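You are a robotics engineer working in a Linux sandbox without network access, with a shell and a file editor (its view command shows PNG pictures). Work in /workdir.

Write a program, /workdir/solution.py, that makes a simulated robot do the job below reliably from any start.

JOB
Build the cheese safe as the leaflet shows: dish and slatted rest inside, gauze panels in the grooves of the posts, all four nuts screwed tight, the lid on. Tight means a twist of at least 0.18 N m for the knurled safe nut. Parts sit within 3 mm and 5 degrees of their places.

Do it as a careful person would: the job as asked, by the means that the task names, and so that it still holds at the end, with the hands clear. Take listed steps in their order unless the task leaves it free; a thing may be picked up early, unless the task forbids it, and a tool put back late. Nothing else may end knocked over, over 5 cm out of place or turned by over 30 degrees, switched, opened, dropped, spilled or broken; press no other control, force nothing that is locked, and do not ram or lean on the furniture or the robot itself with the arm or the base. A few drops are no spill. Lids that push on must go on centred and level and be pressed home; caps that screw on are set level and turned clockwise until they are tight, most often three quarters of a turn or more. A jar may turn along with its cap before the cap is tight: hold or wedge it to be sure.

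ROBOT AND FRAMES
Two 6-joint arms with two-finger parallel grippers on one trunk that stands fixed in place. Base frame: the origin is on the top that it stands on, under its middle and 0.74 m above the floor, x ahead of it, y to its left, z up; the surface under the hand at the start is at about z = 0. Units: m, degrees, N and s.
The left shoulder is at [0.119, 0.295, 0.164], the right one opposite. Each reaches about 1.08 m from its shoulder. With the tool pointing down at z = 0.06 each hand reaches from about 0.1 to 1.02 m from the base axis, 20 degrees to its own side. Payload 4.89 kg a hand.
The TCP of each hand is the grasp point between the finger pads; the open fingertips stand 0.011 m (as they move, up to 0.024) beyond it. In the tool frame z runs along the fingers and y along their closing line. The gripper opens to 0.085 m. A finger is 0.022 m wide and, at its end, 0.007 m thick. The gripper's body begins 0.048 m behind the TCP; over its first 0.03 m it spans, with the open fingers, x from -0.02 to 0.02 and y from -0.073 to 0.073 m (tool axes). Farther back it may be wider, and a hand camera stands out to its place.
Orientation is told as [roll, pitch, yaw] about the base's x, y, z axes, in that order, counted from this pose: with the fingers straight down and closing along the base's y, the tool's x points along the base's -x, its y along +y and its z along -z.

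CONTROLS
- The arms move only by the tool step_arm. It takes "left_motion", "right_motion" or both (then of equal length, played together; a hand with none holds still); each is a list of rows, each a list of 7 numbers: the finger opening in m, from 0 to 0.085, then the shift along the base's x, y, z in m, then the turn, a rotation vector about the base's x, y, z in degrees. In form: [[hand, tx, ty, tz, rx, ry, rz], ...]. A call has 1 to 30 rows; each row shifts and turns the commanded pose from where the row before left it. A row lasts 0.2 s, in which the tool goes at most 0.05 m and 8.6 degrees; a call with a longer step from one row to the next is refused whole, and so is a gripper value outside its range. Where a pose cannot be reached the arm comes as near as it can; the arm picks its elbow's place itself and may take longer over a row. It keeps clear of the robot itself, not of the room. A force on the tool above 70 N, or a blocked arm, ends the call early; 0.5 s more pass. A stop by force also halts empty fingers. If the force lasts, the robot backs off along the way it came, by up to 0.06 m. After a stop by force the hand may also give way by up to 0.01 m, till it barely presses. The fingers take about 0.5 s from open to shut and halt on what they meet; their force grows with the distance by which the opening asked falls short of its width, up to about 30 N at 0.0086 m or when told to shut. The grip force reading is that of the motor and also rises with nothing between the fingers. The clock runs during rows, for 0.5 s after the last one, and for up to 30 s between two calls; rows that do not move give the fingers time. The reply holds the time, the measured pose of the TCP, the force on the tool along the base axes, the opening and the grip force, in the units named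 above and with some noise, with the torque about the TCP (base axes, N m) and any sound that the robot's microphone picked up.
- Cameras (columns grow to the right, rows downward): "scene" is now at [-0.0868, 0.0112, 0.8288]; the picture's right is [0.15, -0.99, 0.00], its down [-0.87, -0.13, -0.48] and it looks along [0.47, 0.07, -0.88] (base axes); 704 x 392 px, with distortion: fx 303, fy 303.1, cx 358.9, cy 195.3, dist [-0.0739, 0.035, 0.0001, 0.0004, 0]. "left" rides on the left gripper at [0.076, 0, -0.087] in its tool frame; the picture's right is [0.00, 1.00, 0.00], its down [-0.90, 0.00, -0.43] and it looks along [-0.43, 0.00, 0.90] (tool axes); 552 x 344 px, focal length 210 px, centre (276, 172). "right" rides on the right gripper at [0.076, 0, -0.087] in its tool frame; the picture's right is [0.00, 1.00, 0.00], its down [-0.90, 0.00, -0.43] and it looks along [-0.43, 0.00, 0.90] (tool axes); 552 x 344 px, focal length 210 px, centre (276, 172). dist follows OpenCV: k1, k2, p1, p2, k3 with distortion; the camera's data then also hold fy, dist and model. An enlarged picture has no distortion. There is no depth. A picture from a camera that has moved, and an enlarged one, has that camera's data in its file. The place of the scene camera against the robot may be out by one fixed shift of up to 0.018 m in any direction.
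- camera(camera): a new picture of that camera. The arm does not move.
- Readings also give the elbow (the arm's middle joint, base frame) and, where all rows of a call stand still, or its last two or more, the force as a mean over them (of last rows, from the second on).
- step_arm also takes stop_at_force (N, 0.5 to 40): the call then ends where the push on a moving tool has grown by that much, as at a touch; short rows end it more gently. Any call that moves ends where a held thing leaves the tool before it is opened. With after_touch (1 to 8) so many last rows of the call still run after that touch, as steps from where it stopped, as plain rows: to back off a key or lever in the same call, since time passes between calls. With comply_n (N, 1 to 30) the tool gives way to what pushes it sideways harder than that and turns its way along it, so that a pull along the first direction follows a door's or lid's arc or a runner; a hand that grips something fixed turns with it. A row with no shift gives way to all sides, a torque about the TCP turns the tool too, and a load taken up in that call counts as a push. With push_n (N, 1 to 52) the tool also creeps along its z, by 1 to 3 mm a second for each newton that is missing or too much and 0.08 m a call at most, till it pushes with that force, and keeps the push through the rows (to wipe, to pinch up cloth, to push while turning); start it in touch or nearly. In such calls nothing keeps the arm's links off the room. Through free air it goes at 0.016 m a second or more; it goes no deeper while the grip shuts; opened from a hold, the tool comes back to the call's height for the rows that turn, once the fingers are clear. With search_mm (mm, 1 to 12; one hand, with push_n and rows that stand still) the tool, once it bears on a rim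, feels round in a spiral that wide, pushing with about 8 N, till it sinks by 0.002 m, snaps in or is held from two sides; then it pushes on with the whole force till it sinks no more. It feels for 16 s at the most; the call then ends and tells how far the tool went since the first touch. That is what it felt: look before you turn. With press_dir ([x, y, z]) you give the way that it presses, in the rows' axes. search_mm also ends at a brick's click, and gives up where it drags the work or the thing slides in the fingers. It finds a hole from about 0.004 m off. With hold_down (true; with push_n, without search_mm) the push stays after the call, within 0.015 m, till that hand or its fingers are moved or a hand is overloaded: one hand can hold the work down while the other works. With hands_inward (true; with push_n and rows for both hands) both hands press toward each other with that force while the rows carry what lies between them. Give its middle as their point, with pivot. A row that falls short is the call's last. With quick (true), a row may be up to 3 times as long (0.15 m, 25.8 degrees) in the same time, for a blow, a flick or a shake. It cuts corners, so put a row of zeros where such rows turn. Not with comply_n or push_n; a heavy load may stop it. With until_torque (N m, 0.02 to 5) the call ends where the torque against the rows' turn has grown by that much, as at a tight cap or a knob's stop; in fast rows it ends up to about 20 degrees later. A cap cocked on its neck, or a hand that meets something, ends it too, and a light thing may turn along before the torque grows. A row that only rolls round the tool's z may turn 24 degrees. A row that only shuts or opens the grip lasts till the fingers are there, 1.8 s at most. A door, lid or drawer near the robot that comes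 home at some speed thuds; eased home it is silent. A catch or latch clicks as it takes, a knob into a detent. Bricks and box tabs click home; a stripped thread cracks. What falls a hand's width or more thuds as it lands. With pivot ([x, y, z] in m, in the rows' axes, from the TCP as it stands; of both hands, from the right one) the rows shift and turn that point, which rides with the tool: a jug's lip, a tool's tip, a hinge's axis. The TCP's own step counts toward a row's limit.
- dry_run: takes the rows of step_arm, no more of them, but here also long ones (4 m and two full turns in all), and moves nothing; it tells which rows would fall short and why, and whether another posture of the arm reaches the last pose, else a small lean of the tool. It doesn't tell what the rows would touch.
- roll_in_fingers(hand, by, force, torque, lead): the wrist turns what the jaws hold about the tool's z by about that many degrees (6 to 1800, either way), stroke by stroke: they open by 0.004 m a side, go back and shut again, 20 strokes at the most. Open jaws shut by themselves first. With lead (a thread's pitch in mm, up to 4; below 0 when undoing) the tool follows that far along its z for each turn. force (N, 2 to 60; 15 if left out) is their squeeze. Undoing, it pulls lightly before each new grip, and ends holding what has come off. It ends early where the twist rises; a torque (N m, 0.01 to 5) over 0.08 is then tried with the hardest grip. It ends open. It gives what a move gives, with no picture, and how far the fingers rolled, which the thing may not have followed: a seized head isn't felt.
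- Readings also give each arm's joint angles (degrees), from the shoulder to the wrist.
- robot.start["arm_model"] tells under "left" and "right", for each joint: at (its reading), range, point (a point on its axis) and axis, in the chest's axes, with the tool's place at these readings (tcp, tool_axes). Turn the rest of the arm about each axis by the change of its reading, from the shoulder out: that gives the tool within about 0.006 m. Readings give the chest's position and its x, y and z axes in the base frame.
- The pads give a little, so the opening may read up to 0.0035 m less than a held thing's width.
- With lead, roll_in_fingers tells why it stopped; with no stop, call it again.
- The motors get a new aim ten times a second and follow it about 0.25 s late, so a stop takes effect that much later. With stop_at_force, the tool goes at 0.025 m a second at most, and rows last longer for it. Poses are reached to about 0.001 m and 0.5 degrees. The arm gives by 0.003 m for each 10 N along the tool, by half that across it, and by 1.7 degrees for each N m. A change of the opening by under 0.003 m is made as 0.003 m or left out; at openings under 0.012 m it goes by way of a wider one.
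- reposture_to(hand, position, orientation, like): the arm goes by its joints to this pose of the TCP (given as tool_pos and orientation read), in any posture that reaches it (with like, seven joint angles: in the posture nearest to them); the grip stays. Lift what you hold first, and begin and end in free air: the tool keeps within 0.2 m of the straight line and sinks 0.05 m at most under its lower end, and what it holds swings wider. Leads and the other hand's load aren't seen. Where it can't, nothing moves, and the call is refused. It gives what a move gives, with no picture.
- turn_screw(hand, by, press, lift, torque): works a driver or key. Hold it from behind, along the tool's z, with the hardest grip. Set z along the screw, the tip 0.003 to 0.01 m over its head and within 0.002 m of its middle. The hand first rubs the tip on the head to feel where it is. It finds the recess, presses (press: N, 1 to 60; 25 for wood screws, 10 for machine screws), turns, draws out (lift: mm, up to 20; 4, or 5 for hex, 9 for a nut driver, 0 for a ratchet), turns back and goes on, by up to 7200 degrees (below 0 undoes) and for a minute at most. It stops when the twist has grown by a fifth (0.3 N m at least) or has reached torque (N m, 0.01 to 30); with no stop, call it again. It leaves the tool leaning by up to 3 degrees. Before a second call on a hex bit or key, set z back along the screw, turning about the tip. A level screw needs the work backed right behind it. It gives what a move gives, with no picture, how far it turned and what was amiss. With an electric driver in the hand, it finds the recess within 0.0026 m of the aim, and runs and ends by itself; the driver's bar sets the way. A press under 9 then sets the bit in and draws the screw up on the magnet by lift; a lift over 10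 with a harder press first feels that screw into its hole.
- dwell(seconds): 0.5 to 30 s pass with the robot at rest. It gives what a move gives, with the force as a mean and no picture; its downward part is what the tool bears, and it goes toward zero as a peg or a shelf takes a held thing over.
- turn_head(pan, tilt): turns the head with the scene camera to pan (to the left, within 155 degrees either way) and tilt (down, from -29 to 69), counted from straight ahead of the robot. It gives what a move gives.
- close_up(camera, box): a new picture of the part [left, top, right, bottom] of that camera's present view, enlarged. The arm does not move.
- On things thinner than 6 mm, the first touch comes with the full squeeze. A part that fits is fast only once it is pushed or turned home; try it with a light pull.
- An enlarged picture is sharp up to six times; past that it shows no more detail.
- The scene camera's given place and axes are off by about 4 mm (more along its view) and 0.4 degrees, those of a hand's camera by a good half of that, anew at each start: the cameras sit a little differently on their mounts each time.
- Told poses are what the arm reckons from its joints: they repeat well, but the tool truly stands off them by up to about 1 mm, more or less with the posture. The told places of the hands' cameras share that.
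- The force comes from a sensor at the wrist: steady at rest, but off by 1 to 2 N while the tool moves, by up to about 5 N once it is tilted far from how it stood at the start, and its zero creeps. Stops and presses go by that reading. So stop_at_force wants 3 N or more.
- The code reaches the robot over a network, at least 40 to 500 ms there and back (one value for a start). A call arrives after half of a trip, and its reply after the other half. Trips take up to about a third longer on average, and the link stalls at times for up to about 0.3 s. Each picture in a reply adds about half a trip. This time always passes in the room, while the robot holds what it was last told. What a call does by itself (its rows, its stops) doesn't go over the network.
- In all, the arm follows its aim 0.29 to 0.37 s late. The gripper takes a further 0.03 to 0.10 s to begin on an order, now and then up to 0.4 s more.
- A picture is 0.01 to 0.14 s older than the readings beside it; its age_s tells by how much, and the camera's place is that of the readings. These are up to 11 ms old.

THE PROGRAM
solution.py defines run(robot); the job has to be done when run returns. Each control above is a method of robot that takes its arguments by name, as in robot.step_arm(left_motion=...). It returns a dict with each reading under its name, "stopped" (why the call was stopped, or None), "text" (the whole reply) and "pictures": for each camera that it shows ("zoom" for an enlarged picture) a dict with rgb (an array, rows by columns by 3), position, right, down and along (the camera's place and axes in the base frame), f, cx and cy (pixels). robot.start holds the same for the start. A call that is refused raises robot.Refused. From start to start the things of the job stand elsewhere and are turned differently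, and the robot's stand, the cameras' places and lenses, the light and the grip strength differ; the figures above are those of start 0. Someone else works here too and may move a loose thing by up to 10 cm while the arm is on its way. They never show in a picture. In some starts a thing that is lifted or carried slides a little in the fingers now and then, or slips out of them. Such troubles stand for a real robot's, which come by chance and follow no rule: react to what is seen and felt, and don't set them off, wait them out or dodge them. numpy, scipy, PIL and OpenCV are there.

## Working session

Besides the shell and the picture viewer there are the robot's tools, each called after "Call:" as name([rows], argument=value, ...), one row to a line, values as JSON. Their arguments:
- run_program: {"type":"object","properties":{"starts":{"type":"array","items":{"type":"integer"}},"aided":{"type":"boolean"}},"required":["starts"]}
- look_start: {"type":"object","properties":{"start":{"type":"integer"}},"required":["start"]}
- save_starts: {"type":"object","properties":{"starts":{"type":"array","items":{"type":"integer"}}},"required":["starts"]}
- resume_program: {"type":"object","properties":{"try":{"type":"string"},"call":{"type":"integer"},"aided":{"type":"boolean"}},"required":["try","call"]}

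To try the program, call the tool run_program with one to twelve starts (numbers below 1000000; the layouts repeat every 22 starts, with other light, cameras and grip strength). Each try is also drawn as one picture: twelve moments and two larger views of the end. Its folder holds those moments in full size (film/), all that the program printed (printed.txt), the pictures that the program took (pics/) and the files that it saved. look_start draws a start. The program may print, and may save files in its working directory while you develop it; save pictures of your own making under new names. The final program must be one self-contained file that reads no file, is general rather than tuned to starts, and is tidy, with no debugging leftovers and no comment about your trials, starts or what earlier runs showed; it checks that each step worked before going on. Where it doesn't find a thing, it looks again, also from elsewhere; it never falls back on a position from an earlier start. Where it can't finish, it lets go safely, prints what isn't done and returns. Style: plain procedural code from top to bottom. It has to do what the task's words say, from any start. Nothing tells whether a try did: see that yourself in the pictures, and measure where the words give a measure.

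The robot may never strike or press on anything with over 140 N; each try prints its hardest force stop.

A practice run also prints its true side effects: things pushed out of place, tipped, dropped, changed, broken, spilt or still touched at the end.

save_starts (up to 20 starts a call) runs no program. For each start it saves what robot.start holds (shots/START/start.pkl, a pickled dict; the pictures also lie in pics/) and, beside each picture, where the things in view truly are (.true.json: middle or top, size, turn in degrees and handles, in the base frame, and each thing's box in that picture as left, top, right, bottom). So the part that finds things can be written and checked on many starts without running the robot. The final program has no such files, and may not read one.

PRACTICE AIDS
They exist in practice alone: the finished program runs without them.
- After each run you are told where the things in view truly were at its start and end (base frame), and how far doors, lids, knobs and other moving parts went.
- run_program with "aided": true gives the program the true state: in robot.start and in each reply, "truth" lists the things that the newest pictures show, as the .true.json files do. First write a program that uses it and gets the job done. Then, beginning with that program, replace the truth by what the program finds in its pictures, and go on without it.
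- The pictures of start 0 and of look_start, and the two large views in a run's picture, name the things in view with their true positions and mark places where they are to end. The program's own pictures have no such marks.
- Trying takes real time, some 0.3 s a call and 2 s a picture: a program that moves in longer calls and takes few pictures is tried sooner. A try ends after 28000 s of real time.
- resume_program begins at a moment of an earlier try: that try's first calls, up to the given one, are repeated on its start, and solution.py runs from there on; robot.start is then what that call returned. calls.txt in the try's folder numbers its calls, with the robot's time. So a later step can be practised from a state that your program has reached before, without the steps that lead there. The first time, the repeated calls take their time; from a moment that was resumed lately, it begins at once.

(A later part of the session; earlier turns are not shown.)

```bash
cd /workdir; for s in 254 255 256 257 258 259 260 261 262 263 264 265; do echo "== $s"; grep -E "MODE|STATE|TIPPED|DRAG|NO WAY|NO LAY|STANDS|TAKEN|REFUSED|HARD|HARNESS|Trouble|tip touch|tip hooked|tipped|position mode" runs/039_start$s/log.txt | cut -c1-210; done | head -150
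```

```text
== 254
 131.9 MODE short
 165.6 STATE short 2 [0.246 0.011 0.003] [287.3 46.4 2.0 | -89.5 0.2 131.1] TRUE [([0.246, 0.009, 0.003], 131.0, 90)]
 189.7 DRAGGED
 194.6 STATE short 2 [0.182 0.039 0.003] [210.0 85.7 2.1 | -89.4 -0.4 148.4] TRUE [([0.182, 0.038, 0.003], 149.0, 90)]
 211.7 tip touch [-0.1 0.0 1.3 | 0.0 -0.5 -0.3] tool [172.7 24.1 14.2 | 3.0 -0.5 -31.4] F [1.5, 0.1, 0.2] T [0.01, 0.24, 0.04] w 0.0853 g 1
 213.3 STOP HARD stopped in row 1 (left hand): the held thing left the tool; the commanded pose is now the measured one tool [172.8 24.4 15.9 | 3.7 -0.1 -31.2] F [1.6, -0.9, 2.4] T [0.14, 0.15, 0.0] w 0.0791 g 
 213.3 tip hooked [-0.0 0.4 -0.3 | -0.7 -0.1 -0.4] tool [172.8 24.4 15.9 | 3.7 -0.1 -31.2] F [1.6, -0.9, 2.4] T [0.14, 0.15, 0.0] w 0.0791 g 1
 219.6 tipped [0.3 24.7 12.8 | -0.1 -0.3 -0.0] tool [230.1 117.9 50.3 | -64.9 -0.1 -31.4] F [-8.7, -3.5, 10.1] T [-0.09, -0.27, 0.61] w 0.0767 g 0
 222.4 TIPPED mode 0
 242.8 STATE short 2 [0.219 0.099 0.002] [246.9 145.4 1.2 | 89.4 -0.1 -30.8] TRUE [([0.219, 0.097, 0.003], 149.0, 90)]
 266.2 DRAGGED
 271.5 STATE short 2 [0.179 0.079 0.003] [206.8 125.6 2.4 | 89.7 0.5 -31.0] TRUE [([0.179, 0.077, 0.003], 149.0, 90)]
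 289.6 tip touch [-0.4 0.0 2.4 | -0.2 -0.3 0.0] tool [170.8 63.9 13.9 | 3.2 -0.3 -31.1] F [1.1, -0.4, 0.5] T [0.05, 0.19, 0.01] w 0.0853 g 0
 291.5 STOP HARD stopped in row 1 (left hand): the held thing left the tool; the commanded pose is now the measured one tool [170.8 63.6 15.8 | 3.7 0.0 -31.1] F [2.4, 0.3, 1.4] T [0.09, 0.24, -0.01] w 0.0791 g 
 291.5 tip hooked [-0.6 -0.1 0.5 | -0.7 -0.0 0.0] tool [170.8 63.6 15.8 | 3.7 0.0 -31.1] F [2.4, 0.3, 1.4] T [0.09, 0.24, -0.01] w 0.0791 g 2
 291.5 position mode
 297.7 tipped [-0.1 -1.2 -0.5 | 0.3 -0.0 0.1] tool [228.1 158.5 79.3 | -65.3 -0.1 -31.1] F [-6.1, 1.2, -2.6] T [-0.33, -0.16, 0.72] w 0.0788 g 0
 300.5 TIPPED mode 1
 308.0 STATE short 2 [0.179 0.078 0.003] [206.9 125.3 2.4 | 89.8 0.2 -30.9] TRUE [([0.18, 0.077, 0.003], 149.0, 90)]
 329.3 tip touch [-0.5 -0.6 1.2 | -0.2 -0.6 0.0] tool [170.7 62.2 14.2 | 3.2 -0.6 -30.9] F [1.5, 0.1, 0.8] T [-0.02, 0.25, 0.03] w 0.0853 g 0
 331.1 STOP HARD stopped in row 1 (left hand): the held thing left the tool; the commanded pose is now the measured one tool [170.6 62.7 16.0 | 3.7 -0.1 -30.8] F [1.3, 0.0, 2.0] T [0.14, 0.07, 0.01] w 0.0791 g 
 331.1 tip hooked [-0.2 -0.1 -0.6 | -0.7 -0.1 -0.1] tool [170.6 62.7 16.0 | 3.7 -0.1 -30.8] F [1.3, 0.0, 2.0] T [0.14, 0.07, 0.01] w 0.0791 g 1
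 337.3 tipped [0.3 24.7 13.9 | -0.2 -0.3 -0.0] tool [226.1 156.2 49.9 | -64.8 -0.1 -30.6] F [-10.3, -4.2, 14.1] T [-0.05, -0.37, 0.67] w 0.0764 g 0
 340.1 TIPPED mode 2
 348.5 STATE short 2 [0.214 0.136 0.002] [186.5 88.6 0.2 | -88.4 0.1 -30.5] TRUE [([0.215, 0.135, 0.003], 150.0, 90)]
== 255
 122.0 MODE short
 155.3 STATE short 2 [0.175 0.154 0.004] [120.1 154.7 3.2 | 89.5 -0.8 88.8] TRUE [([0.175, 0.153, 0.003], 89.0, 90)]
 176.0 DRAGGED
 181.1 STATE short 2 [0.141 0.16  0.003] [86.2 161.0 2.6 | 89.4 -0.7 88.8] TRUE [([0.141, 0.159, 0.003], 89.0, 90)]
 201.0 tip touch [0.8 0.0 2.0 | 0.1 0.1 -0.1] tool [124.1 159.2 14.5 | -3.1 0.1 88.6] F [-0.5, 0.0, 0.7] T [-0.03, -0.05, 0.02] w 0.0852 g 0
 202.7 tip hooked [0.6 -0.9 0.2 | 0.2 0.3 0.3] tool [125.0 159.4 16.3 | -3.2 0.3 88.2] F [0.1, 0.4, 6.6] T [0.04, -0.29, 0.01] w 0.0796 g 3
 208.8 tipped [-0.3 -24.2 13.6 | 0.6 -0.4 -0.3] tool [233.7 156.9 50.8 | 64.4 -0.4 88.3] F [-1.4, 0.0, 10.9] T [-0.02, -0.47, 0.12] w 0.0784 g 0
 211.5 TIPPED mode 2
 219.9 STATE short 2 [0.212 0.159 0.003] [157.4 160.5 2.4 | -89.6 0.2 -91.9] TRUE [([0.212, 0.158, 0.003], 88.0, 90)]
 243.9 DRAGGED
 249.0 STATE short 2 [0.202 0.158 0.003] [148.1 167.9 2.6 | 89.9 -0.3 79.7] TRUE [([0.202, 0.158, 0.003], 80.0, 90)]
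 267.2 tip touch [0.4 -0.5 1.3 | 0.6 -0.2 -0.3] tool [185.6 161.2 14.9 | 2.4 -0.2 -100.1] F [-0.1, 0.2, -0.1] T [-0.05, 0.0, 0.01] w 0.0852 g 0
 268.3 tip hooked [-0.1 0.0 -0.5 | -0.3 -0.1 -0.3] tool [185.9 160.7 16.7 | 3.3 -0.1 -100.1] F [-0.6, 0.9, 4.2] T [-0.07, -0.27, 0.05] w 0.0788 g 1
 272.5 STOP HARD stopped in row 18 (left hand): the force on the tool passed its limit at 70 N (the readings are from after the stop); the commanded pose is now the measured one tool [240.7 150.7 44.6 | -56.4 -
 272.5 tipped [0.1 7.7 64.5 | -8.6 -0.1 0.5] tool [240.7 150.7 44.6 | -56.4 -0.5 -100.5] F [4.6, 0.1, 3.2] T [-0.11, 0.17, 0.15] w 0.0796 g 0
 275.2 TIPPED mode 0
 283.8 STATE short 2 [0.221 0.154 0.003] [167.2 163.8 2.5 | 89.9 -0.0 80.1] TRUE [([0.221, 0.153, 0.003], 80.0, 90)]
 301.7 tip touch [-0.4 -0.2 1.6 | 0.1 0.0 -0.0] tool [204.8 155.9 14.7 | 2.9 0.0 -100.0] F [-0.6, 0.3, 0.7] T [-0.07, -0.05, 0.02] w 0.0852 g 0
 302.8 tip hooked [-0.4 0.5 -0.3 | -0.4 0.0 -0.0] tool [205.4 155.8 16.6 | 3.4 0.0 -100.0] F [0.6, 0.9, 5.1] T [-0.1, -0.19, 0.01] w 0.0792 g 3
 302.8 position mode
 309.0 tipped [0.2 0.4 1.1 | 0.5 0.1 -0.2] tool [313.8 136.8 77.9 | -65.5 0.2 -100.0] F [3.5, 0.7, -0.3] T [-0.09, 0.28, 0.21] w 0.0784 g 0
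 311.7 TIPPED mode 1
 320.8 STATE short 2 [0.223 0.154 0.003] [169.0 163.9 3.1 | 89.8 -0.3 80.0] TRUE [([0.222, 0.153, 0.003], 80.0, 90)]
== 256
 126.8 MODE long
 165.2 STATE long 1 [0.19  0.148 0.003] [244.0 150.1 2.9 | 89.6 0.5 -88.0] TRUE [([0.189, 0.148, 0.003], 92.0, 90)]
 183.2 tip touch [0.6 -0.1 2.5 | -0.3 -0.1 0.3] tool [205.7 149.4 14.5 | -2.7 -0.1 -88.2] F [0.5, -0.7, 1.0] T [0.1, 0.05, -0.02] w 0.0852 g 0
 184.9 tip hooked [-0.1 -0.4 0.8 | 0.1 0.1 -0.1] tool [205.5 148.7 16.2 | -3.1 0.1 -87.8] F [-0.3, 0.8, 6.1] T [0.04, 0.25, -0.04] w 0.0792 g 3
 184.9 position mode
 191.0 tipped [0.2 0.1 0.8 | -0.3 -0.1 -0.1] tool [95.4 144.9 78.1 | 65.3 -0.1 -88.0] F [1.0, 0.1, 1.9] T [0.06, 0.26, 0.01] w 0.0788 g 0
 193.7 TIPPED mode 1
 227.4 STATE long 1 [0.187 0.149 0.003] [132.9 146.6 2.3 | -89.7 0.3 -87.9] TRUE [([0.187, 0.148, 0.003], 92.0, 90)]
 246.4 tip touch [-0.7 0.3 2.9 | 0.5 -0.2 0.0] tool [204.0 148.7 13.7 | -3.5 -0.2 -87.9] F [-0.2, -0.3, 0.8] T [0.04, -0.05, 0.01] w 0.0852 g 0
 247.5 tip hooked [-0.8 0.6 0.5 | 0.8 -0.1 0.1] tool [204.5 148.6 16.1 | -3.8 -0.1 -88.0] F [-0.9, 1.0, 9.3] T [0.08, 0.26, -0.01] w 0.0792 g 3
 253.6 tipped [0.0 -24.6 11.7 | -0.5 0.0 -0.3] tool [93.9 144.5 51.0 | 65.5 -0.3 -87.7] F [6.0, 1.8, 12.0] T [0.01, 0.42, -0.05] w 0.0772 g 0
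 256.4 TIPPED mode 2
 265.4 STATE long 1 [0.117 0.146 0.002] [62.7 144.1 1.3 | -89.2 -0.5 -88.0] TRUE [([0.117, 0.146, 0.003], 92.0, 90)]
 286.2 tip touch [-0.1 -0.0 2.3 | 0.2 0.5 0.2] tool [101.5 145.2 14.6 | 2.8 0.5 -88.2] F [0.4, 0.0, 0.9] T [0.01, 0.05, 0.0] w 0.0852 g 0
 287.2 tip hooked [-0.4 0.1 -0.8 | -0.3 -0.0 0.0] tool [101.5 144.9 17.7 | 3.3 0.0 -88.1] F [-3.1, -0.7, 10.4] T [0.01, -0.32, -0.03] w 0.0760 g 6
 288.5 STOP HARD stopped in row 4 (left hand): the held thing left the tool; the commanded pose is now the measured one tool [105.0 144.8 21.3 | -0.5 0.2 -88.2] F [-0.1, 0.1, 0.2] T [-0.01, -0.01, 0.02] w 0.078
 288.5 tipped [-0.2 7.7 122.1 | -64.5 0.2 -0.1] tool [105.0 144.8 21.3 | -0.5 0.2 -88.2] F [-0.1, 0.1, 0.2] T [-0.01, -0.01, 0.02] w 0.0784 g 0
 291.2 TIPPED mode 0
 323.4 STATE long 1 [0.122 0.146 0.003] [67.3 143.6 2.0 | -89.1 0.1 -87.7] TRUE [([0.122, 0.146, 0.003], 92.0, 90)]
 342.1 tip touch [-1.0 0.1 3.0 | 0.5 -0.1 -0.1] tool [106.3 144.3 14.7 | 2.5 -0.1 -87.7] F [-0.4, -0.7, 1.0] T [0.11, -0.09, 0.03] w 0.0852 g 0
 343.4 tip hooked [-0.9 0.1 0.2 | -0.2 -0.1 -0.2] tool [106.1 144.4 17.5 | 3.2 -0.1 -87.6] F [-4.3, 0.8, 9.7] T [0.05, -0.32, 0.02] w 0.0764 g 5
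 343.4 position mode
 344.7 STOP HARD stopped in row 4 (left hand): the held thing left the tool; the commanded pose is now the measured one tool [113.3 144.8 26.7 | -7.5 0.2 -88.1] F [0.0, -0.3, 0.4] T [0.03, 0.0, -0.01] w 0.0784 
 344.7 tipped [0.1 4.2 116.3 | -57.5 0.4 -0.1] tool [113.3 144.8 26.7 | -7.5 0.2 -88.1] F [0.0, -0.3, 0.4] T [0.03, 0.0, -0.01] w 0.0784 g 0
 347.4 TIPPED mode 1
 378.6 STATE long 1 [0.124 0.146 0.003] [69.2 143.9 1.9 | -89.1 -0.1 -87.8] TRUE [([0.124, 0.146, 0.003], 92.0, 90)]
 399.3 tip touch [-0.3 0.8 3.5 | 0.1 0.1 0.1] tool [109.4 145.4 14.3 | 2.9 0.1 -88.1] F [0.2, -0.4, 0.6] T [0.1, -0.02, 0.03] w 0.0852 g 0
 400.4 tip hooked [-0.9 0.7 1.2 | -0.4 -0.0 0.1] tool [109.2 144.8 16.5 | 3.4 0.0 -88.1] F [1.8, -0.8, 5.5] T [0.1, -0.27, -0.01] w 0.0792 g 3
 406.5 tipped [0.6 24.6 13.7 | 0.3 -0.1 0.2] tool [218.0 149.2 50.6 | -65.3 -0.2 -88.0] F [-6.8, 0.9, 12.8] T [-0.15, -0.37, 0.15] w 0.0764 g 0
 409.3 TIPPED mode 2
 419.7 STATE long 1 [0.193 0.147 0.002] [138.4 142.8 2.0 | 89.6 0.3 94.7] TRUE [([0.193, 0.147, 0.003], 95.0, 90)]
== 257
 115.4 MODE short
 149.0 STATE short 2 [ 0.242 -0.138  0.004] [281.8 -100.7 3.1 | 89.1 -1.3 -46.4] TRUE [([0.243, -0.138, 0.003], 133.0, 90)]
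 185.5 DRAGGED
 190.2 STATE short 2 [ 0.24  -0.133  0.002] [201.6 -171.7 2.3 | 89.8 0.3 134.9] TRUE [([0.241, -0.132, 0.003], 135.0, 90)]
 227.1 DRAGGED
 231.9 STATE short 2 [ 0.236 -0.131  0.002] [198.2 -170.6 2.3 | 89.9 0.2 136.3] TRUE [([0.237, -0.13, 0.003], 136.0, 90)]
 266.5 DRAGGED
 271.3 STATE short 2 [ 0.232 -0.129  0.003] [195.3 -169.1 2.7 | 89.9 -0.1 137.3] TRUE [([0.233, -0.127, 0.003], 137.0, 90)]
 307.1 DRAGGED
 312.4 STATE short 2 [ 0.184 -0.118  0.003] [181.6 -63.6 2.8 | -90.0 0.3 -177.5] TRUE [([0.185, -0.117, 0.003], -178.0, 90)]
 344.2 DRAGGED
 351.4 STATE short 2 [ 0.184 -0.119  0.003] [185.7 -173.3 2.8 | 90.0 0.3 -178.1] TRUE [([0.184, -0.118, 0.003], -178.0, 90)]
== 258
 120.3 MODE long
 153.5 STATE long 1 [0.248 0.113 0.014] [207.1 77.6 8.7 | -84.7 -4.3 -49.1] TRUE [([0.247, 0.113, 0.015], -49.0, 85)]
 179.4 DRAGGED
 198.3 STATE long 1 [0.23  0.109 0.003] [185.9 77.4 1.4 | -88.6 0.1 -54.6] TRUE [([0.231, 0.108, 0.003], -54.0, 90)]
 227.6 DRAGGED
 232.8 STATE long 1 [0.141 0.158 0.003] [86.6 156.5 2.1 | -89.6 0.5 -88.5] TRUE [([0.141, 0.157, 0.003], -88.0, 90)]
 250.0 tip touch [-0.7 0.2 2.4 | 0.4 -0.2 -0.1] tool [158.2 157.7 13.8 | -3.4 -0.2 -88.6] F [0.1, 0.0, 0.8] T [0.01, 0.03, 0.0] w 0.0853 g 0
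 252.2 tip hooked [-0.7 0.1 -0.4 | 0.6 -0.2 -0.1] tool [158.3 157.7 16.6 | -3.6 -0.2 -88.6] F [-0.5, -1.4, 9.1] T [0.09, 0.42, 0.05] w 0.0785 g 3
 252.2 position mode
 256.7 tipped [0.4 10.0 40.4 | -0.6 0.2 0.0] tool [88.3 156.5 70.7 | 65.6 0.1 -88.5] F [0.7, 2.1, 1.1] T [-0.19, 0.15, -0.3] w 0.0772 g 0
 259.5 TIPPED mode 1
 292.8 STATE long 1 [0.14  0.158 0.003] [85.6 157.5 2.3 | -89.8 0.1 -89.4] TRUE [([0.14, 0.157, 0.003], -89.0, 90)]
 314.1 tip touch [-0.5 0.1 2.5 | 0.6 0.1 0.2] tool [156.7 157.6 13.8 | -3.6 0.1 -89.7] F [0.5, -0.1, 1.3] T [0.01, 0.07, 0.02] w 0.0853 g 1
 315.3 tip hooked [-0.4 -0.1 0.2 | 0.6 -0.1 0.2] tool [156.6 157.7 16.1 | -3.6 -0.1 -89.7] F [-0.6, 1.0, 8.7] T [0.06, 0.3, -0.01] w 0.0792 g 3
 317.5 tipped [0.0 -9.5 109.5 | 47.8 0.2 -0.1] tool [141.0 157.6 23.4 | 17.2 0.0 -89.2] F [0.3, 0.1, 3.5] T [-0.1, 0.18, 0.02] w 0.0796 g 1
 320.3 TIPPED mode 2
 351.4 STATE long 1 [0.137 0.158 0.002] [82.9 157.6 2.1 | -89.7 0.0 -89.4] TRUE [([0.137, 0.157, 0.003], -89.0, 90)]
 372.8 tip touch [-0.6 0.6 1.8 | 0.2 0.1 0.3] tool [154.5 157.6 14.2 | -3.2 0.1 -89.8] F [0.6, -0.6, 0.9] T [0.07, 0.07, 0.01] w 0.0853 g 0
 374.0 tip hooked [-0.8 0.3 -0.1 | 0.7 0.1 0.3] tool [154.3 157.4 16.1 | -3.7 0.1 -89.9] F [-0.7, -0.6, 7.4] T [0.1, 0.35, -0.01] w 0.0792 g 3
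 376.2 tipped [0.7 -7.3 107.6 | 46.9 0.3 -0.1] tool [137.9 158.0 26.2 | 18.1 0.0 -89.2] F [1.4, 0.6, 2.7] T [-0.1, 0.11, -0.02] w 0.0792 g 0
 379.0 TIPPED mode 0
 409.2 STATE long 1 [0.134 0.158 0.002] [80.0 158.0 2.1 | -89.6 0.0 -89.5] TRUE [([0.134, 0.158, 0.003], -89.0, 90)]
== 259
 129.0 MODE long
 145.2 HARNESS Traceback (most recent call last):
    raise Trouble("the %s slipped out of the fingers" % name)
<run_path>.Trouble: the long 1 slipped out of the fingers
 145.2 MODE short
 175.5 STATE short 2 [0.238 0.025 0.003] [238.2 79.5 3.2 | -89.9 -0.8 -179.8] TRUE [([0.239, 0.023, 0.003], -180.0, 90)]
 201.5 DRAGGED
 206.7 STATE short 2 [0.225 0.002 0.002] [240.5 54.2 1.3 | -89.2 -0.2 163.9] TRUE [([0.226, 0.0, 0.003], 164.0, 90)]
 227.2 tip touch [0.4 -0.7 2.0 | -0.7 -0.4 0.2] tool [220.6 -15.8 13.5 | 3.7 -0.4 -16.3] F [0.0, -0.3, 0.5] T [0.01, 0.01, 0.01] w 0.0853 g 0
 228.4 tip hooked [0.1 -0.2 -0.5 | -0.8 -0.1 -0.3] tool [221.0 -15.5 16.0 | 3.8 -0.1 -15.8] F [-0.6, 0.5, 6.1] T [0.18, 0.0, 0.01] w 0.0791 g 2
 228.4 position mode
 234.6 tipped [0.5 0.9 0.2 | 0.2 -0.1 0.2] tool [251.3 91.3 77.3 | -65.2 -0.2 -16.1] F [0.4, 1.0, 1.4] T [0.14, -0.08, -0.07] w 0.0783 g 0
 237.3 TIPPED mode 1
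 244.6 STATE short 2 [0.226 0.005 0.002] [209.9 -47.6 2.2 | -89.9 0.6 -16.7] TRUE [([0.226, 0.003, 0.003], 163.0, 90)]
 269.9 DRAGGED
 274.8 STATE short 2 [0.223 0.001 0.002] [238.2 53.5 1.6 | 89.3 0.1 -16.5] TRUE [([0.223, -0.001, 0.003], 163.0, 90)]
 295.7 tip touch [-0.5 0.0 1.4 | -0.5 -0.5 -0.2] tool [218.7 -15.9 14.0 | 3.5 -0.5 -16.4] F [-0.4, -0.3, 0.7] T [0.06, -0.06, 0.01] w 0.0853 g 0
 296.9 tip hooked [-0.4 0.6 -0.7 | -0.6 -0.5 -0.3] tool [218.8 -15.4 16.2 | 3.6 -0.5 -16.3] F [-0.9, 0.5, 6.0] T [0.27, -0.05, 0.05] w 0.0791 g 3
 300.7 STOP HARD stopped in row 16 (left hand): the arm was blocked (forearm on something outside); the commanded pose is now the measured one tool [232.9 29.1 35.4 | -47.3 -0.3 -16.1] F [0.2, -0.2, 3.2] T [0.0
 300.7 tipped [-0.8 11.8 76.3 | -17.7 -0.6 0.1] tool [232.9 29.1 35.4 | -47.3 -0.3 -16.1] F [0.2, -0.2, 3.2] T [0.07, -0.09, -0.06] w 0.0791 g 0
 303.4 TIPPED mode 2
 311.6 STATE short 2 [0.228 0.016 0.002] [212.5 -36.4 1.9 | 89.8 -0.6 163.5] TRUE [([0.229, 0.014, 0.003], 163.0, 90)]
 337.3 DRAGGED
 342.2 STATE short 2 [0.222 0.001 0.002] [237.5 53.6 1.9 | -89.4 -0.3 163.4] TRUE [([0.222, -0.001, 0.003], 163.0, 90)]
== 260
 111.0 MODE long
 145.7 STATE long 1 [0.186 0.012 0.003] [224.1 51.6 3.1 | -89.7 -0.1 136.2] TRUE [([0.187, 0.012, 0.003], 136.0, 90)]
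 167.5 DRAGGED
 172.2 STATE long 1 [0.186 0.011 0.003] [223.3 50.3 3.2 | -89.9 -0.3 136.5] TRUE [([0.186, 0.011, 0.003], 137.0, 90)]
 194.7 DRAGGED
 199.2 STATE long 1 [0.185 0.01  0.003] [222.7 49.4 3.0 | -90.0 -0.1 136.8] TRUE [([0.186, 0.009, 0.003], 137.0, 90)]
```

```bash
cd /workdir && for s in 257 259 260 261 262 263 264 265; do echo "== $s"; grep -E "STATE|drag plan|dragged|STOP|tip hooked|tipped|position mode|SLIP" runs/039_start$s/log.txt | sed -n '1,200p' | awk '$1>140' | sed -E 's/; the commanded pose is now the measured one//; s/\(the readings are from after the stop\)//' | cut -c1-200 | grep -v "as was asked" | head -16; done
```

```text
== 257
 149.0 STATE short 2 [ 0.242 -0.138  0.004] [281.8 -100.7 3.1 | 89.1 -1.3 -46.4] TRUE [([0.243, -0.138, 0.003], 133.0, 90)]
 157.7 drag plan [281.8 -100.7 3.1 | 89.1 -1.3 -46.4] to [196.5 -70.8 2.2 | 89.1 -1.3 25.6] [242.3 -138.2 27.5 | 0.0 0.0 -30.0]
 183.6 dragged tool [219.1 -120.6 24.5 | -0.2 0.3 41.9] F [-0.4, -2.1, 5.3] T [-0.07, -0.19, -0.07] w 0.0609 g 2
 190.2 STATE short 2 [ 0.24  -0.133  0.002] [201.6 -171.7 2.3 | 89.8 0.3 134.9] TRUE [([0.241, -0.132, 0.003], 135.0, 90)]
 199.3 drag plan [201.6 -171.7 2.3 | 89.8 0.3 134.9] to [244.6 -168.6 2.8 | 89.8 0.3 -153.1] [240.2 -133.3 26.1 | 0.0 0.0 -60.0]
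 225.2 dragged tool [219.2 -120.9 24.7 | 0.0 -0.1 11.8] F [0.4, 0.2, 5.8] T [0.07, 0.01, -0.12] w 0.0609 g 1
 231.9 STATE short 2 [ 0.236 -0.131  0.002] [198.2 -170.6 2.3 | 89.9 0.2 136.3] TRUE [([0.237, -0.13, 0.003], 136.0, 90)]
 241.1 drag plan [198.2 -170.6 2.3 | 89.9 0.2 136.3] to [245.8 -168.0 2.9 | 89.9 0.2 -151.7] [235.8 -131.2 26.0 | 0.0 0.0 -60.0]
 264.6 dragged tool [221.0 -120.1 24.8 | -0.0 -0.1 12.2] F [1.1, 0.4, 5.4] T [0.03, 0.02, -0.13] w 0.0609 g 1
 271.3 STATE short 2 [ 0.232 -0.129  0.003] [195.3 -169.1 2.7 | 89.9 -0.1 137.3] TRUE [([0.233, -0.127, 0.003], 137.0, 90)]
 279.9 drag plan [195.3 -169.1 2.7 | 89.9 -0.1 137.3] to [190.7 -173.4 2.9 | 89.9 -0.1 -168.7] [232.3 -129.1 26.4 | 0.0 0.0 -60.0]
 305.2 dragged tool [181.6 -120.3 24.7 | 0.0 -0.3 -6.1] F [2.5, 0.3, 7.6] T [0.11, 0.01, -0.06] w 0.0609 g 1
 312.4 STATE short 2 [ 0.184 -0.118  0.003] [181.6 -63.6 2.8 | -90.0 0.3 -177.5] TRUE [([0.185, -0.117, 0.003], -178.0, 90)]
 321.4 drag plan [181.6 -63.6 2.8 | -90.0 0.3 -177.5] to [231.1 -100.9 3.0 | -90.0 0.3 110.5] [183.9 -118.0 26.4 | 0.0 0.0 -60.0]
 342.3 dragged tool [180.5 -120.4 24.7 | 0.0 0.0 -131.8] F [0.3, 0.4, 4.3] T [-0.05, -0.02, 0.06] w 0.0609 g 2
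 351.4 STATE short 2 [ 0.184 -0.119  0.003] [185.7 -173.3 2.8 | 90.0 0.3 -178.1] TRUE [([0.184, -0.118, 0.003], -178.0, 90)]
== 259
 145.2 SLIP long 1 tool [439.0 331.6 160.5 | -0.0 -14.7 89.7] F [-0.3, -0.8, -1.4] T [0.16, -0.03, 0.0] w 0.0000 g 19 stopped in row 10 (left hand): the held thing left the tool; None
 175.5 STATE short 2 [0.238 0.025 0.003] [238.2 79.5 3.2 | -89.9 -0.8 -179.8] TRUE [([0.239, 0.023, 0.003], -180.0, 90)]
 184.4 drag plan [238.2 79.5 3.2 | -89.9 -0.8 -179.8] to [236.6 51.9 2.9 | -89.9 -0.8 162.2] [238.4 25.0 26.9 | 0.0 0.0 -60.0]
 199.5 dragged tool [220.8 -0.6 24.2 | -0.2 0.4 -78.1] F [-0.8, 2.0, 7.3] T [-0.02, -0.03, -0.01] w 0.0608 g 1
 206.7 STATE short 2 [0.225 0.002 0.002] [240.5 54.2 1.3 | -89.2 -0.2 163.9] TRUE [([0.226, 0.0, 0.003], 164.0, 90)]
 228.4 tip hooked [0.1 -0.2 -0.5 | -0.8 -0.1 -0.3] tool [221.0 -15.5 16.0 | 3.8 -0.1 -15.8] F [-0.6, 0.5, 6.1] T [0.18, 0.0, 0.01] w 0.0791 g 2
 228.4 position mode
 234.6 tipped [0.5 0.9 0.2 | 0.2 -0.1 0.2] tool [251.3 91.3 77.3 | -65.2 -0.2 -16.1] F [0.4, 1.0, 1.4] T [0.14, -0.08, -0.07] w 0.0783 g 0
 244.6 STATE short 2 [0.226 0.005 0.002] [209.9 -47.6 2.2 | -89.9 0.6 -16.7] TRUE [([0.226, 0.003, 0.003], 163.0, 90)]
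 252.6 drag plan [209.9 -47.6 2.2 | -89.9 0.6 -16.7] to [204.4 -52.2 2.9 | -89.9 0.6 -16.7] [225.6 4.6 26.0 | 0.0 0.0 -60.0]
 267.9 dragged tool [220.9 -0.4 24.4 | 0.1 0.1 -60.0] F [-1.9, 2.0, 7.4] T [0.01, 0.05, 0.01] w 0.0608 g 1
 274.8 STATE short 2 [0.223 0.001 0.002] [238.2 53.5 1.6 | 89.3 0.1 -16.5] TRUE [([0.223, -0.001, 0.003], 163.0, 90)]
 296.9 tip hooked [-0.4 0.6 -0.7 | -0.6 -0.5 -0.3] tool [218.8 -15.4 16.2 | 3.6 -0.5 -16.3] F [-0.9, 0.5, 6.0] T [0.27, -0.05, 0.05] w 0.0791 g 3
 300.7 STOP HARD stopped in row 16 (left hand): the arm was blocked (forearm on something outside) tool [232.9 29.1 35.4 | -47.3 -0.3 -16.1] F [0.2, -0.2, 3.2] T [0.07, -0.09, -0.06] w 0.0791 g 0 
 300.7 tipped [-0.8 11.8 76.3 | -17.7 -0.6 0.1] tool [232.9 29.1 35.4 | -47.3 -0.3 -16.1] F [0.2, -0.2, 3.2] T [0.07, -0.09, -0.06] w 0.0791 g 0
 311.6 STATE short 2 [0.228 0.016 0.002] [212.5 -36.4 1.9 | 89.8 -0.6 163.5] TRUE [([0.229, 0.014, 0.003], 163.0, 90)]
== 260
 145.7 STATE long 1 [0.186 0.012 0.003] [224.1 51.6 3.1 | -89.7 -0.1 136.2] TRUE [([0.187, 0.012, 0.003], 136.0, 90)]
 154.4 drag plan [224.1 51.6 3.1 | -89.7 -0.1 136.2] to [203.7 49.1 2.8 | -89.7 -0.1 154.2] [186.4 12.2 26.9 | 0.0 0.0 -60.0]
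 165.6 dragged tool [180.0 -0.2 24.4 | 0.0 0.0 -41.7] F [-0.6, 2.2, 6.4] T [-0.1, 0.0, -0.05] w 0.0608 g 2
 172.2 STATE long 1 [0.186 0.011 0.003] [223.3 50.3 3.2 | -89.9 -0.3 136.5] TRUE [([0.186, 0.011, 0.003], 137.0, 90)]
 180.9 drag plan [223.3 50.3 3.2 | -89.9 -0.3 136.5] to [203.4 49.2 2.9 | -89.9 -0.3 154.5] [185.8 10.7 27.0 | 0.0 0.0 -60.0]
 192.8 dragged tool [180.2 -0.5 24.4 | 0.2 0.0 -41.9] F [-0.5, 2.8, 5.7] T [-0.1, -0.06, -0.08] w 0.0608 g 1
 199.2 STATE long 1 [0.185 0.01  0.003] [222.7 49.4 3.0 | -90.0 -0.1 136.8] TRUE [([0.186, 0.009, 0.003], 137.0, 90)]
 208.3 drag plan [222.7 49.4 3.0 | -90.0 -0.1 136.8] to [203.2 49.3 3.0 | -90.0 -0.1 154.8] [185.4 9.7 26.7 | 0.0 0.0 -60.0]
 220.2 dragged tool [179.8 0.0 24.5 | 0.0 0.0 -41.9] F [1.8, 2.6, 6.3] T [0.04, -0.07, -0.05] w 0.0613 g 2
 226.8 STATE long 1 [0.184 0.008 0.003] [147.2 -31.4 2.2 | 89.0 -0.0 137.0] TRUE [([0.185, 0.009, 0.003], 137.0, 90)]
 235.4 drag plan [147.2 -31.4 2.2 | 89.0 -0.0 137.0] to [157.0 -49.4 2.1 | 89.0 -0.0 155.0] [184.4 8.5 26.8 | 0.0 0.0 -60.0]
 246.7 dragged tool [179.8 0.5 24.4 | 0.1 0.0 -42.5] F [0.1, 1.6, 4.1] T [-0.06, -0.06, -0.06] w 0.0605 g 1
 253.1 STATE long 1 [0.184 0.008 0.003] [220.6 47.9 3.4 | 90.0 0.1 -42.9] TRUE [([0.184, 0.008, 0.003], 137.0, 90)]
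 261.2 drag plan [220.6 47.9 3.4 | 90.0 0.1 -42.9] to [203.0 49.4 3.0 | 90.0 0.1 -24.9] [183.5 8.0 27.0 | 0.0 0.0 -60.0]
 273.7 dragged tool [179.7 0.1 24.3 | 0.1 0.0 -42.3] F [1.0, 2.5, 6.3] T [-0.06, -0.04, -0.09] w 0.0608 g 2
 280.2 STATE long 1 [0.183 0.007 0.003] [219.9 47.4 3.1 | -89.8 -0.1 137.1] TRUE [([0.183, 0.007, 0.003], 137.0, 90)]
== 261
 143.2 STATE short 2 [ 0.186 -0.06   0.003] [146.9 -22.0 2.5 | -89.0 0.6 -134.3] TRUE [([0.186, -0.06, 0.003], -134.0, 90)]
 152.8 drag plan [146.9 -22.0 2.5 | -89.0 0.6 -134.3] to [154.7 88.2 2.1 | -89.0 0.6 -152.3] [185.9 -60.1 27.1 | 0.0 0.0 -60.0]
 173.4 dragged tool [179.5 39.4 24.8 | -0.1 0.0 -77.9] F [-0.7, -2.0, 7.9] T [0.08, 0.1, 0.04] w 0.0609 g 2
 180.2 STATE short 2 [0.18  0.041 0.003] [158.5 91.5 2.4 | -89.8 0.1 -157.2] TRUE [([0.179, 0.042, 0.003], -157.0, 90)]
 189.1 drag plan [158.5 91.5 2.4 | -89.8 0.1 -157.2] to [208.2 -33.4 2.8 | -89.8 0.1 148.8] [179.6 41.3 26.2 | 0.0 0.0 -60.0]
 210.5 dragged tool [179.6 -79.7 24.9 | 0.0 0.1 -114.0] F [0.9, 3.0, 8.1] T [0.07, 0.03, 0.04] w 0.0609 g 1
 218.1 STATE short 2 [ 0.181 -0.079  0.003] [209.3 -32.3 2.1 | -89.2 0.1 149.2] TRUE [([0.18, -0.079, 0.003], 149.0, 90)]
 239.6 tip hooked [-0.2 0.4 -0.4 | -0.5 -0.5 0.1] tool [172.9 -93.9 16.5 | 3.5 -0.5 -30.9] F [0.1, 0.4, 6.3] T [0.35, -0.01, 0.01] w 0.0792 g 3
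 243.8 STOP HARD stopped in row 19 (left hand): the arm was blocked (forearm on something outside) tool [203.5 -45.7 45.4 | -57.8 -0.7 -31.1] F [1.3, 3.2, 3.6] T [0.02, -0.07, 0.1] w 0.0792 g 0 
 243.8 tipped [-1.6 7.4 62.8 | -7.2 -0.0 0.8] tool [203.5 -45.7 45.4 | -57.8 -0.7 -31.1] F [1.3, 3.2, 3.6] T [0.02, -0.07, 0.1] w 0.0792 g 0
 255.0 STATE short 2 [ 0.193 -0.063  0.003] [220.8 -16.2 3.4 | -90.0 0.2 149.5] TRUE [([0.192, -0.063, 0.003], 150.0, 90)]
 276.1 tip hooked [-1.1 -0.3 0.0 | -0.4 -0.1 -0.2] tool [185.5 -79.1 16.4 | 3.4 -0.1 -30.4] F [-1.0, 0.7, 7.1] T [0.37, -0.12, 0.03] w 0.0795 g 3
 280.6 STOP HARD stopped in row 20 (left hand): the arm was blocked (forearm on something outside) tool [218.1 -26.1 49.4 | -62.0 -0.8 -29.9] F [-0.7, 1.9, 1.1] T [-0.09, 0.11, 0.08] w 0.0792 g 0 
 280.6 tipped [-1.1 5.9 56.4 | -3.0 -1.0 0.4] tool [218.1 -26.1 49.4 | -62.0 -0.8 -29.9] F [-0.7, 1.9, 1.1] T [-0.09, 0.11, 0.08] w 0.0792 g 0
 291.9 STATE short 2 [ 0.208 -0.045  0.003] [180.7 -92.0 3.3 | -89.9 -0.1 -29.5] TRUE [([0.207, -0.045, 0.003], 151.0, 90)]
 300.9 drag plan [180.7 -92.0 3.3 | -89.9 -0.1 -29.5] to [153.2 -127.4 2.9 | -89.9 -0.1 -29.5] [207.5 -44.5 27.0 | 0.0 0.0 -60.0]
== 262
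 171.2 STATE short 2 [ 0.188 -0.041  0.003] [223.9 -0.4 1.9 | -89.3 -0.3 138.7] TRUE [([0.187, -0.042, 0.003], 139.0, 90)]
 181.0 drag plan [223.9 -0.4 1.9 | -89.3 -0.3 138.7] to [201.5 50.1 2.4 | -89.3 -0.3 156.7] [188.0 -41.3 26.2 | 0.0 0.0 -60.0]
 195.4 dragged tool [180.6 -1.7 24.5 | -0.0 -0.4 -42.3] F [1.0, -1.2, 5.8] T [0.08, 0.01, -0.07] w 0.0607 g 1
 203.8 STATE short 2 [ 0.179 -0.002  0.003] [204.5 46.5 2.2 | -89.4 -0.2 152.5] TRUE [([0.179, -0.002, 0.003], 153.0, 90)]
 225.2 tip hooked [-0.3 -0.5 -0.3 | -0.3 0.0 -0.4] tool [171.6 -17.5 16.3 | 3.3 0.0 -27.1] F [-0.7, 0.8, 7.4] T [0.34, -0.05, 0.03] w 0.0795 g 2
 225.2 position mode
 231.6 tipped [0.4 0.6 0.2 | 0.4 0.1 0.4] tool [222.5 81.1 77.9 | -65.4 -0.3 -27.7] F [-1.9, 2.0, -1.4] T [-0.27, -0.12, 0.29] w 0.0784 g 0
 243.4 STATE short 2 [ 0.18  -0.001  0.003] [204.5 47.6 2.2 | -89.4 -0.1 153.0] TRUE [([0.18, -0.001, 0.003], 153.0, 90)]
 269.4 tip hooked [-0.4 -0.7 -0.3 | -0.5 -0.3 0.0] tool [172.9 -17.3 15.9 | 3.5 -0.3 -27.1] F [-0.6, 0.1, 4.5] T [0.19, -0.01, -0.01] w 0.0799 g 4
 271.1 STOP HARD stopped in row 4 (left hand): the held thing left the tool tool [175.1 -14.7 18.8 | -0.9 0.3 -27.0] F [-0.2, -0.8, 2.9] T [0.04, -0.11, -0.05] w 0.0792 g 1 
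 271.1 tipped [-0.8 8.3 122.5 | -64.1 0.1 -0.3] tool [175.1 -14.7 18.8 | -0.9 0.3 -27.0] F [-0.2, -0.8, 2.9] T [0.04, -0.11, -0.05] w 0.0792 g 1
 284.2 STATE short 2 [ 0.179 -0.004  0.003] [153.8 -52.4 3.1 | -89.9 0.4 -27.2] TRUE [([0.179, -0.004, 0.003], 153.0, 90)]
 309.1 tip hooked [-0.1 -0.6 -0.5 | -0.6 -0.2 -0.2] tool [171.5 -19.7 16.2 | 3.6 -0.2 -27.0] F [-0.8, 1.1, 5.4] T [0.16, -0.02, 0.03] w 0.0792 g 2
 315.5 tipped [0.2 25.1 11.9 | 0.2 -0.2 0.3] tool [221.9 78.9 50.6 | -65.2 -0.4 -27.1] F [-3.9, -0.9, 8.3] T [-0.17, -0.18, 0.25] w 0.0770 g 0
 328.1 STATE short 2 [0.209 0.057 0.002] [183.5 9.4 2.3 | 89.9 0.2 151.6] TRUE [([0.209, 0.057, 0.003], 152.0, 90)]
 337.9 drag plan [183.5 9.4 2.3 | 89.9 0.2 151.6] to [154.1 -7.9 2.9 | 89.9 0.2 151.6] [209.4 57.3 26.0 | 0.0 0.0 -60.0]
== 263
 166.5 STATE short 2 [ 0.186 -0.088  0.004] [225.3 -49.4 3.5 | 89.7 -0.5 -45.7] TRUE [([0.186, -0.088, 0.003], 134.0, 90)]
 175.8 drag plan [225.3 -49.4 3.5 | 89.7 -0.5 -45.7] to [205.3 -31.7 2.7 | 89.7 -0.5 -27.7] [186.3 -87.5 27.3 | 0.0 0.0 -60.0]
 189.6 dragged tool [179.8 -80.8 24.8 | 0.0 0.0 -42.4] F [1.6, -0.3, 6.9] T [0.04, 0.06, -0.06] w 0.0608 g 1
 197.4 STATE short 2 [ 0.182 -0.082  0.003] [215.4 -39.2 2.7 | 89.3 -0.4 -37.5] TRUE [([0.182, -0.083, 0.003], 142.0, 90)]
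 206.7 drag plan [215.4 -39.2 2.7 | 89.3 -0.4 -37.5] to [213.2 43.2 2.4 | 89.3 -0.4 -37.5] [182.2 -82.4 27.0 | 0.0 0.0 -60.0]
 225.2 dragged tool [180.4 -1.4 24.9 | 0.0 -0.1 -60.4] F [-0.2, 0.0, 8.2] T [0.06, 0.08, 0.0] w 0.0608 g 1
 233.0 STATE short 2 [ 0.18  -0.002  0.003] [214.0 41.3 2.5 | 89.3 0.2 -38.2] TRUE [([0.18, -0.001, 0.003], 142.0, 90)]
 253.9 tip hooked [-0.1 0.2 -0.2 | -0.5 0.0 -0.2] tool [170.6 -14.4 16.3 | 3.5 0.0 -38.1] F [0.2, 0.8, 6.8] T [0.24, -0.1, 0.04] w 0.0795 g 3
 260.3 tipped [-0.1 24.5 12.3 | 0.3 -0.0 0.5] tool [238.9 71.9 51.1 | -65.3 -0.5 -38.5] F [-6.4, -5.7, 8.2] T [-0.08, 0.07, -0.01] w 0.0773 g 0
 271.9 STATE short 2 [0.223 0.053 0.003] [188.7 10.1 3.3 | -90.0 -0.5 -38.9] TRUE [([0.223, 0.053, 0.003], 141.0, 90)]
 281.9 drag plan [188.7 10.1 3.3 | -90.0 -0.5 -38.9] to [134.4 50.2 3.0 | -90.0 -0.5 -56.9] [222.9 52.6 27.0 | 0.0 0.0 -60.0]
 295.2 dragged tool [181.1 78.9 25.1 | 0.0 0.1 -77.6] F [2.3, -1.3, 5.3] T [-0.05, -0.02, 0.04] w 0.0608 g 1
 303.4 STATE short 2 [0.182 0.079 0.003] [227.2 109.3 2.6 | 89.1 0.3 -56.5] TRUE [([0.181, 0.08, 0.003], 124.0, 90)]
 323.6 tip hooked [-0.1 -0.5 -0.4 | -0.6 -0.1 0.1] tool [167.7 69.4 16.5 | 3.6 -0.1 -56.8] F [0.0, 1.7, 6.6] T [0.14, -0.03, 0.05] w 0.0792 g 2
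 329.9 tipped [-0.0 24.1 13.8 | 0.3 -0.0 0.3] tool [258.4 129.0 51.0 | -65.3 -0.3 -56.8] F [-6.1, -5.7, 7.5] T [-0.14, 0.08, -0.16] w 0.0773 g 0
 340.9 STATE short 2 [0.238 0.117 0.003] [193.1 86.5 2.6 | -89.7 -0.5 -56.3] TRUE [([0.239, 0.117, 0.003], 124.0, 90)]
== 264
 154.4 STATE short 2 [0.17  0.152 0.004] [115.9 150.5 3.3 | -89.3 -0.1 -88.1] TRUE [([0.171, 0.152, 0.003], -88.0, 90)]
 206.6 STATE long 1 [ 0.199 -0.051  0.004] [144.1 -51.8 3.5 | -89.8 -0.2 -89.3] TRUE [([0.199, -0.051, 0.003], 91.0, 90)]
 215.5 drag plan [144.1 -51.8 3.5 | -89.8 -0.2 -89.3] to [147.4 3.7 2.8 | -89.8 -0.2 -143.3] [198.6 -51.2 27.4 | 0.0 0.0 -60.0]
 227.7 dragged tool [180.8 -40.7 24.9 | 0.0 -0.1 -114.0] F [0.6, -2.2, 5.2] T [-0.02, 0.1, 0.08] w 0.0608 g 2
 235.0 STATE long 1 [ 0.198 -0.047  0.003] [252.2 -46.8 3.2 | 89.9 -0.2 -89.7] TRUE [([0.198, -0.047, 0.003], 90.0, 90)]
 243.2 drag plan [252.2 -46.8 3.2 | 89.9 -0.2 -89.7] to [212.3 -83.9 3.0 | 89.9 -0.2 -143.7] [197.7 -47.1 26.9 | 0.0 0.0 -60.0]
 255.2 dragged tool [179.5 -40.6 25.0 | 0.0 0.0 -114.0] F [0.4, 0.2, 6.4] T [0.06, 0.13, 0.14] w 0.0608 g 1
 262.1 STATE long 1 [ 0.197 -0.046  0.004] [251.7 -46.1 3.4 | -89.9 0.1 90.1] TRUE [([0.197, -0.046, 0.003], 90.0, 90)]
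 271.1 drag plan [251.7 -46.1 3.4 | -89.9 0.1 90.1] to [212.1 -84.0 2.9 | -89.9 0.1 36.1] [197.2 -46.2 27.1 | 0.0 0.0 -60.0]
 283.7 dragged tool [180.6 -40.7 25.0 | 0.3 0.0 -113.7] F [1.1, -0.9, 5.7] T [-0.02, 0.12, 0.12] w 0.0608 g 1
 291.1 STATE long 1 [ 0.194 -0.043  0.003] [248.8 -43.7 3.4 | 89.9 -0.1 -90.4] TRUE [([0.194, -0.043, 0.003], 90.0, 90)]
 300.1 drag plan [248.8 -43.7 3.4 | 89.9 -0.1 -90.4] to [211.8 -84.3 2.9 | 89.9 -0.1 -144.4] [194.3 -43.4 27.1 | 0.0 0.0 -60.0]
 311.7 dragged tool [180.6 -40.9 24.9 | 0.1 0.0 -114.1] F [1.1, -0.1, 5.8] T [0.01, 0.06, 0.11] w 0.0608 g 1
 319.0 STATE long 1 [ 0.194 -0.042  0.003] [248.6 -42.4 3.4 | -90.0 0.1 89.5] TRUE [([0.194, -0.042, 0.003], 90.0, 90)]
 327.3 drag plan [248.6 -42.4 3.4 | -90.0 0.1 89.5] to [211.7 -84.3 3.0 | -90.0 0.1 35.5] [194.1 -42.0 27.0 | 0.0 0.0 -60.0]
 339.6 dragged tool [179.7 -41.2 25.0 | 0.3 -0.2 -113.7] F [-0.8, -1.9, 5.8] T [0.01, 0.2, 0.11] w 0.0608 g 2
== 265
 166.4 STATE long 1 [0.198 0.05  0.003] [143.9 48.1 3.0 | -89.5 0.2 -88.2] TRUE [([0.199, 0.051, 0.003], 92.0, 90)]
 176.0 drag plan [143.9 48.1 3.0 | -89.5 0.2 -88.2] to [146.6 83.1 2.5 | -89.5 0.2 -142.2] [198.4 49.8 27.1 | 0.0 0.0 -60.0]
 191.4 dragged tool [180.2 40.3 24.4 | 0.0 -0.1 -113.6] F [0.7, 0.9, 5.9] T [-0.07, 0.05, 0.08] w 0.0605 g 1
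 199.3 STATE long 1 [0.198 0.05  0.003] [143.5 49.0 2.9 | -89.9 0.0 -88.5] TRUE [([0.198, 0.051, 0.003], 91.0, 90)]
 208.5 drag plan [143.5 49.0 2.9 | -89.9 0.0 -88.5] to [146.8 83.2 2.9 | -89.9 0.0 -142.5] [197.9 50.4 26.6 | 0.0 0.0 -60.0]
 224.4 dragged tool [180.4 40.8 24.5 | 0.1 0.0 -113.8] F [1.0, 0.4, 6.6] T [0.02, 0.15, 0.12] w 0.0605 g 1
 232.2 STATE long 1 [0.197 0.05  0.003] [142.2 48.9 2.8 | 89.8 0.1 91.2] TRUE [([0.197, 0.051, 0.003], 91.0, 90)]
 241.5 drag plan [142.2 48.9 2.8 | 89.8 0.1 91.2] to [147.0 83.4 2.8 | 89.8 0.1 37.2] [196.7 50.1 26.6 | 0.0 0.0 -60.0]
 257.6 dragged tool [180.2 40.3 24.5 | 0.1 0.0 -114.4] F [1.4, 2.1, 6.3] T [-0.05, 0.07, 0.11] w 0.0605 g 0
 265.4 STATE long 1 [0.197 0.05  0.003] [251.0 51.2 2.8 | 90.0 -0.2 -88.9] TRUE [([0.196, 0.051, 0.003], 91.0, 90)]
 274.9 drag plan [251.0 51.2 2.8 | 90.0 -0.2 -88.9] to [212.9 -3.5 3.0 | 90.0 -0.2 -142.9] [196.5 50.2 26.5 | 0.0 0.0 -60.0]
 290.1 dragged tool [180.1 40.2 24.6 | 0.0 -0.1 -114.0] F [1.5, -0.4, 4.4] T [0.02, 0.09, 0.1] w 0.0605 g 1
 298.1 STATE long 1 [0.196 0.05  0.003] [141.5 49.5 2.8 | 89.9 0.1 90.9] TRUE [([0.196, 0.051, 0.003], 91.0, 90)]
 307.6 drag plan [141.5 49.5 2.8 | 89.9 0.1 90.9] to [147.2 83.6 2.9 | 89.9 0.1 36.9] [196.0 50.4 26.5 | 0.0 0.0 -60.0]
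 323.9 dragged tool [180.3 40.2 24.6 | 0.0 0.0 -113.9] F [1.2, 1.6, 6.1] T [-0.16, 0.06, 0.15] w 0.0609 g 2
 331.4 STATE long 1 [0.195 0.051 0.003] [140.7 50.1 3.1 | 90.0 0.1 90.8] TRUE [([0.195, 0.052, 0.003], 91.0, 90)]
```

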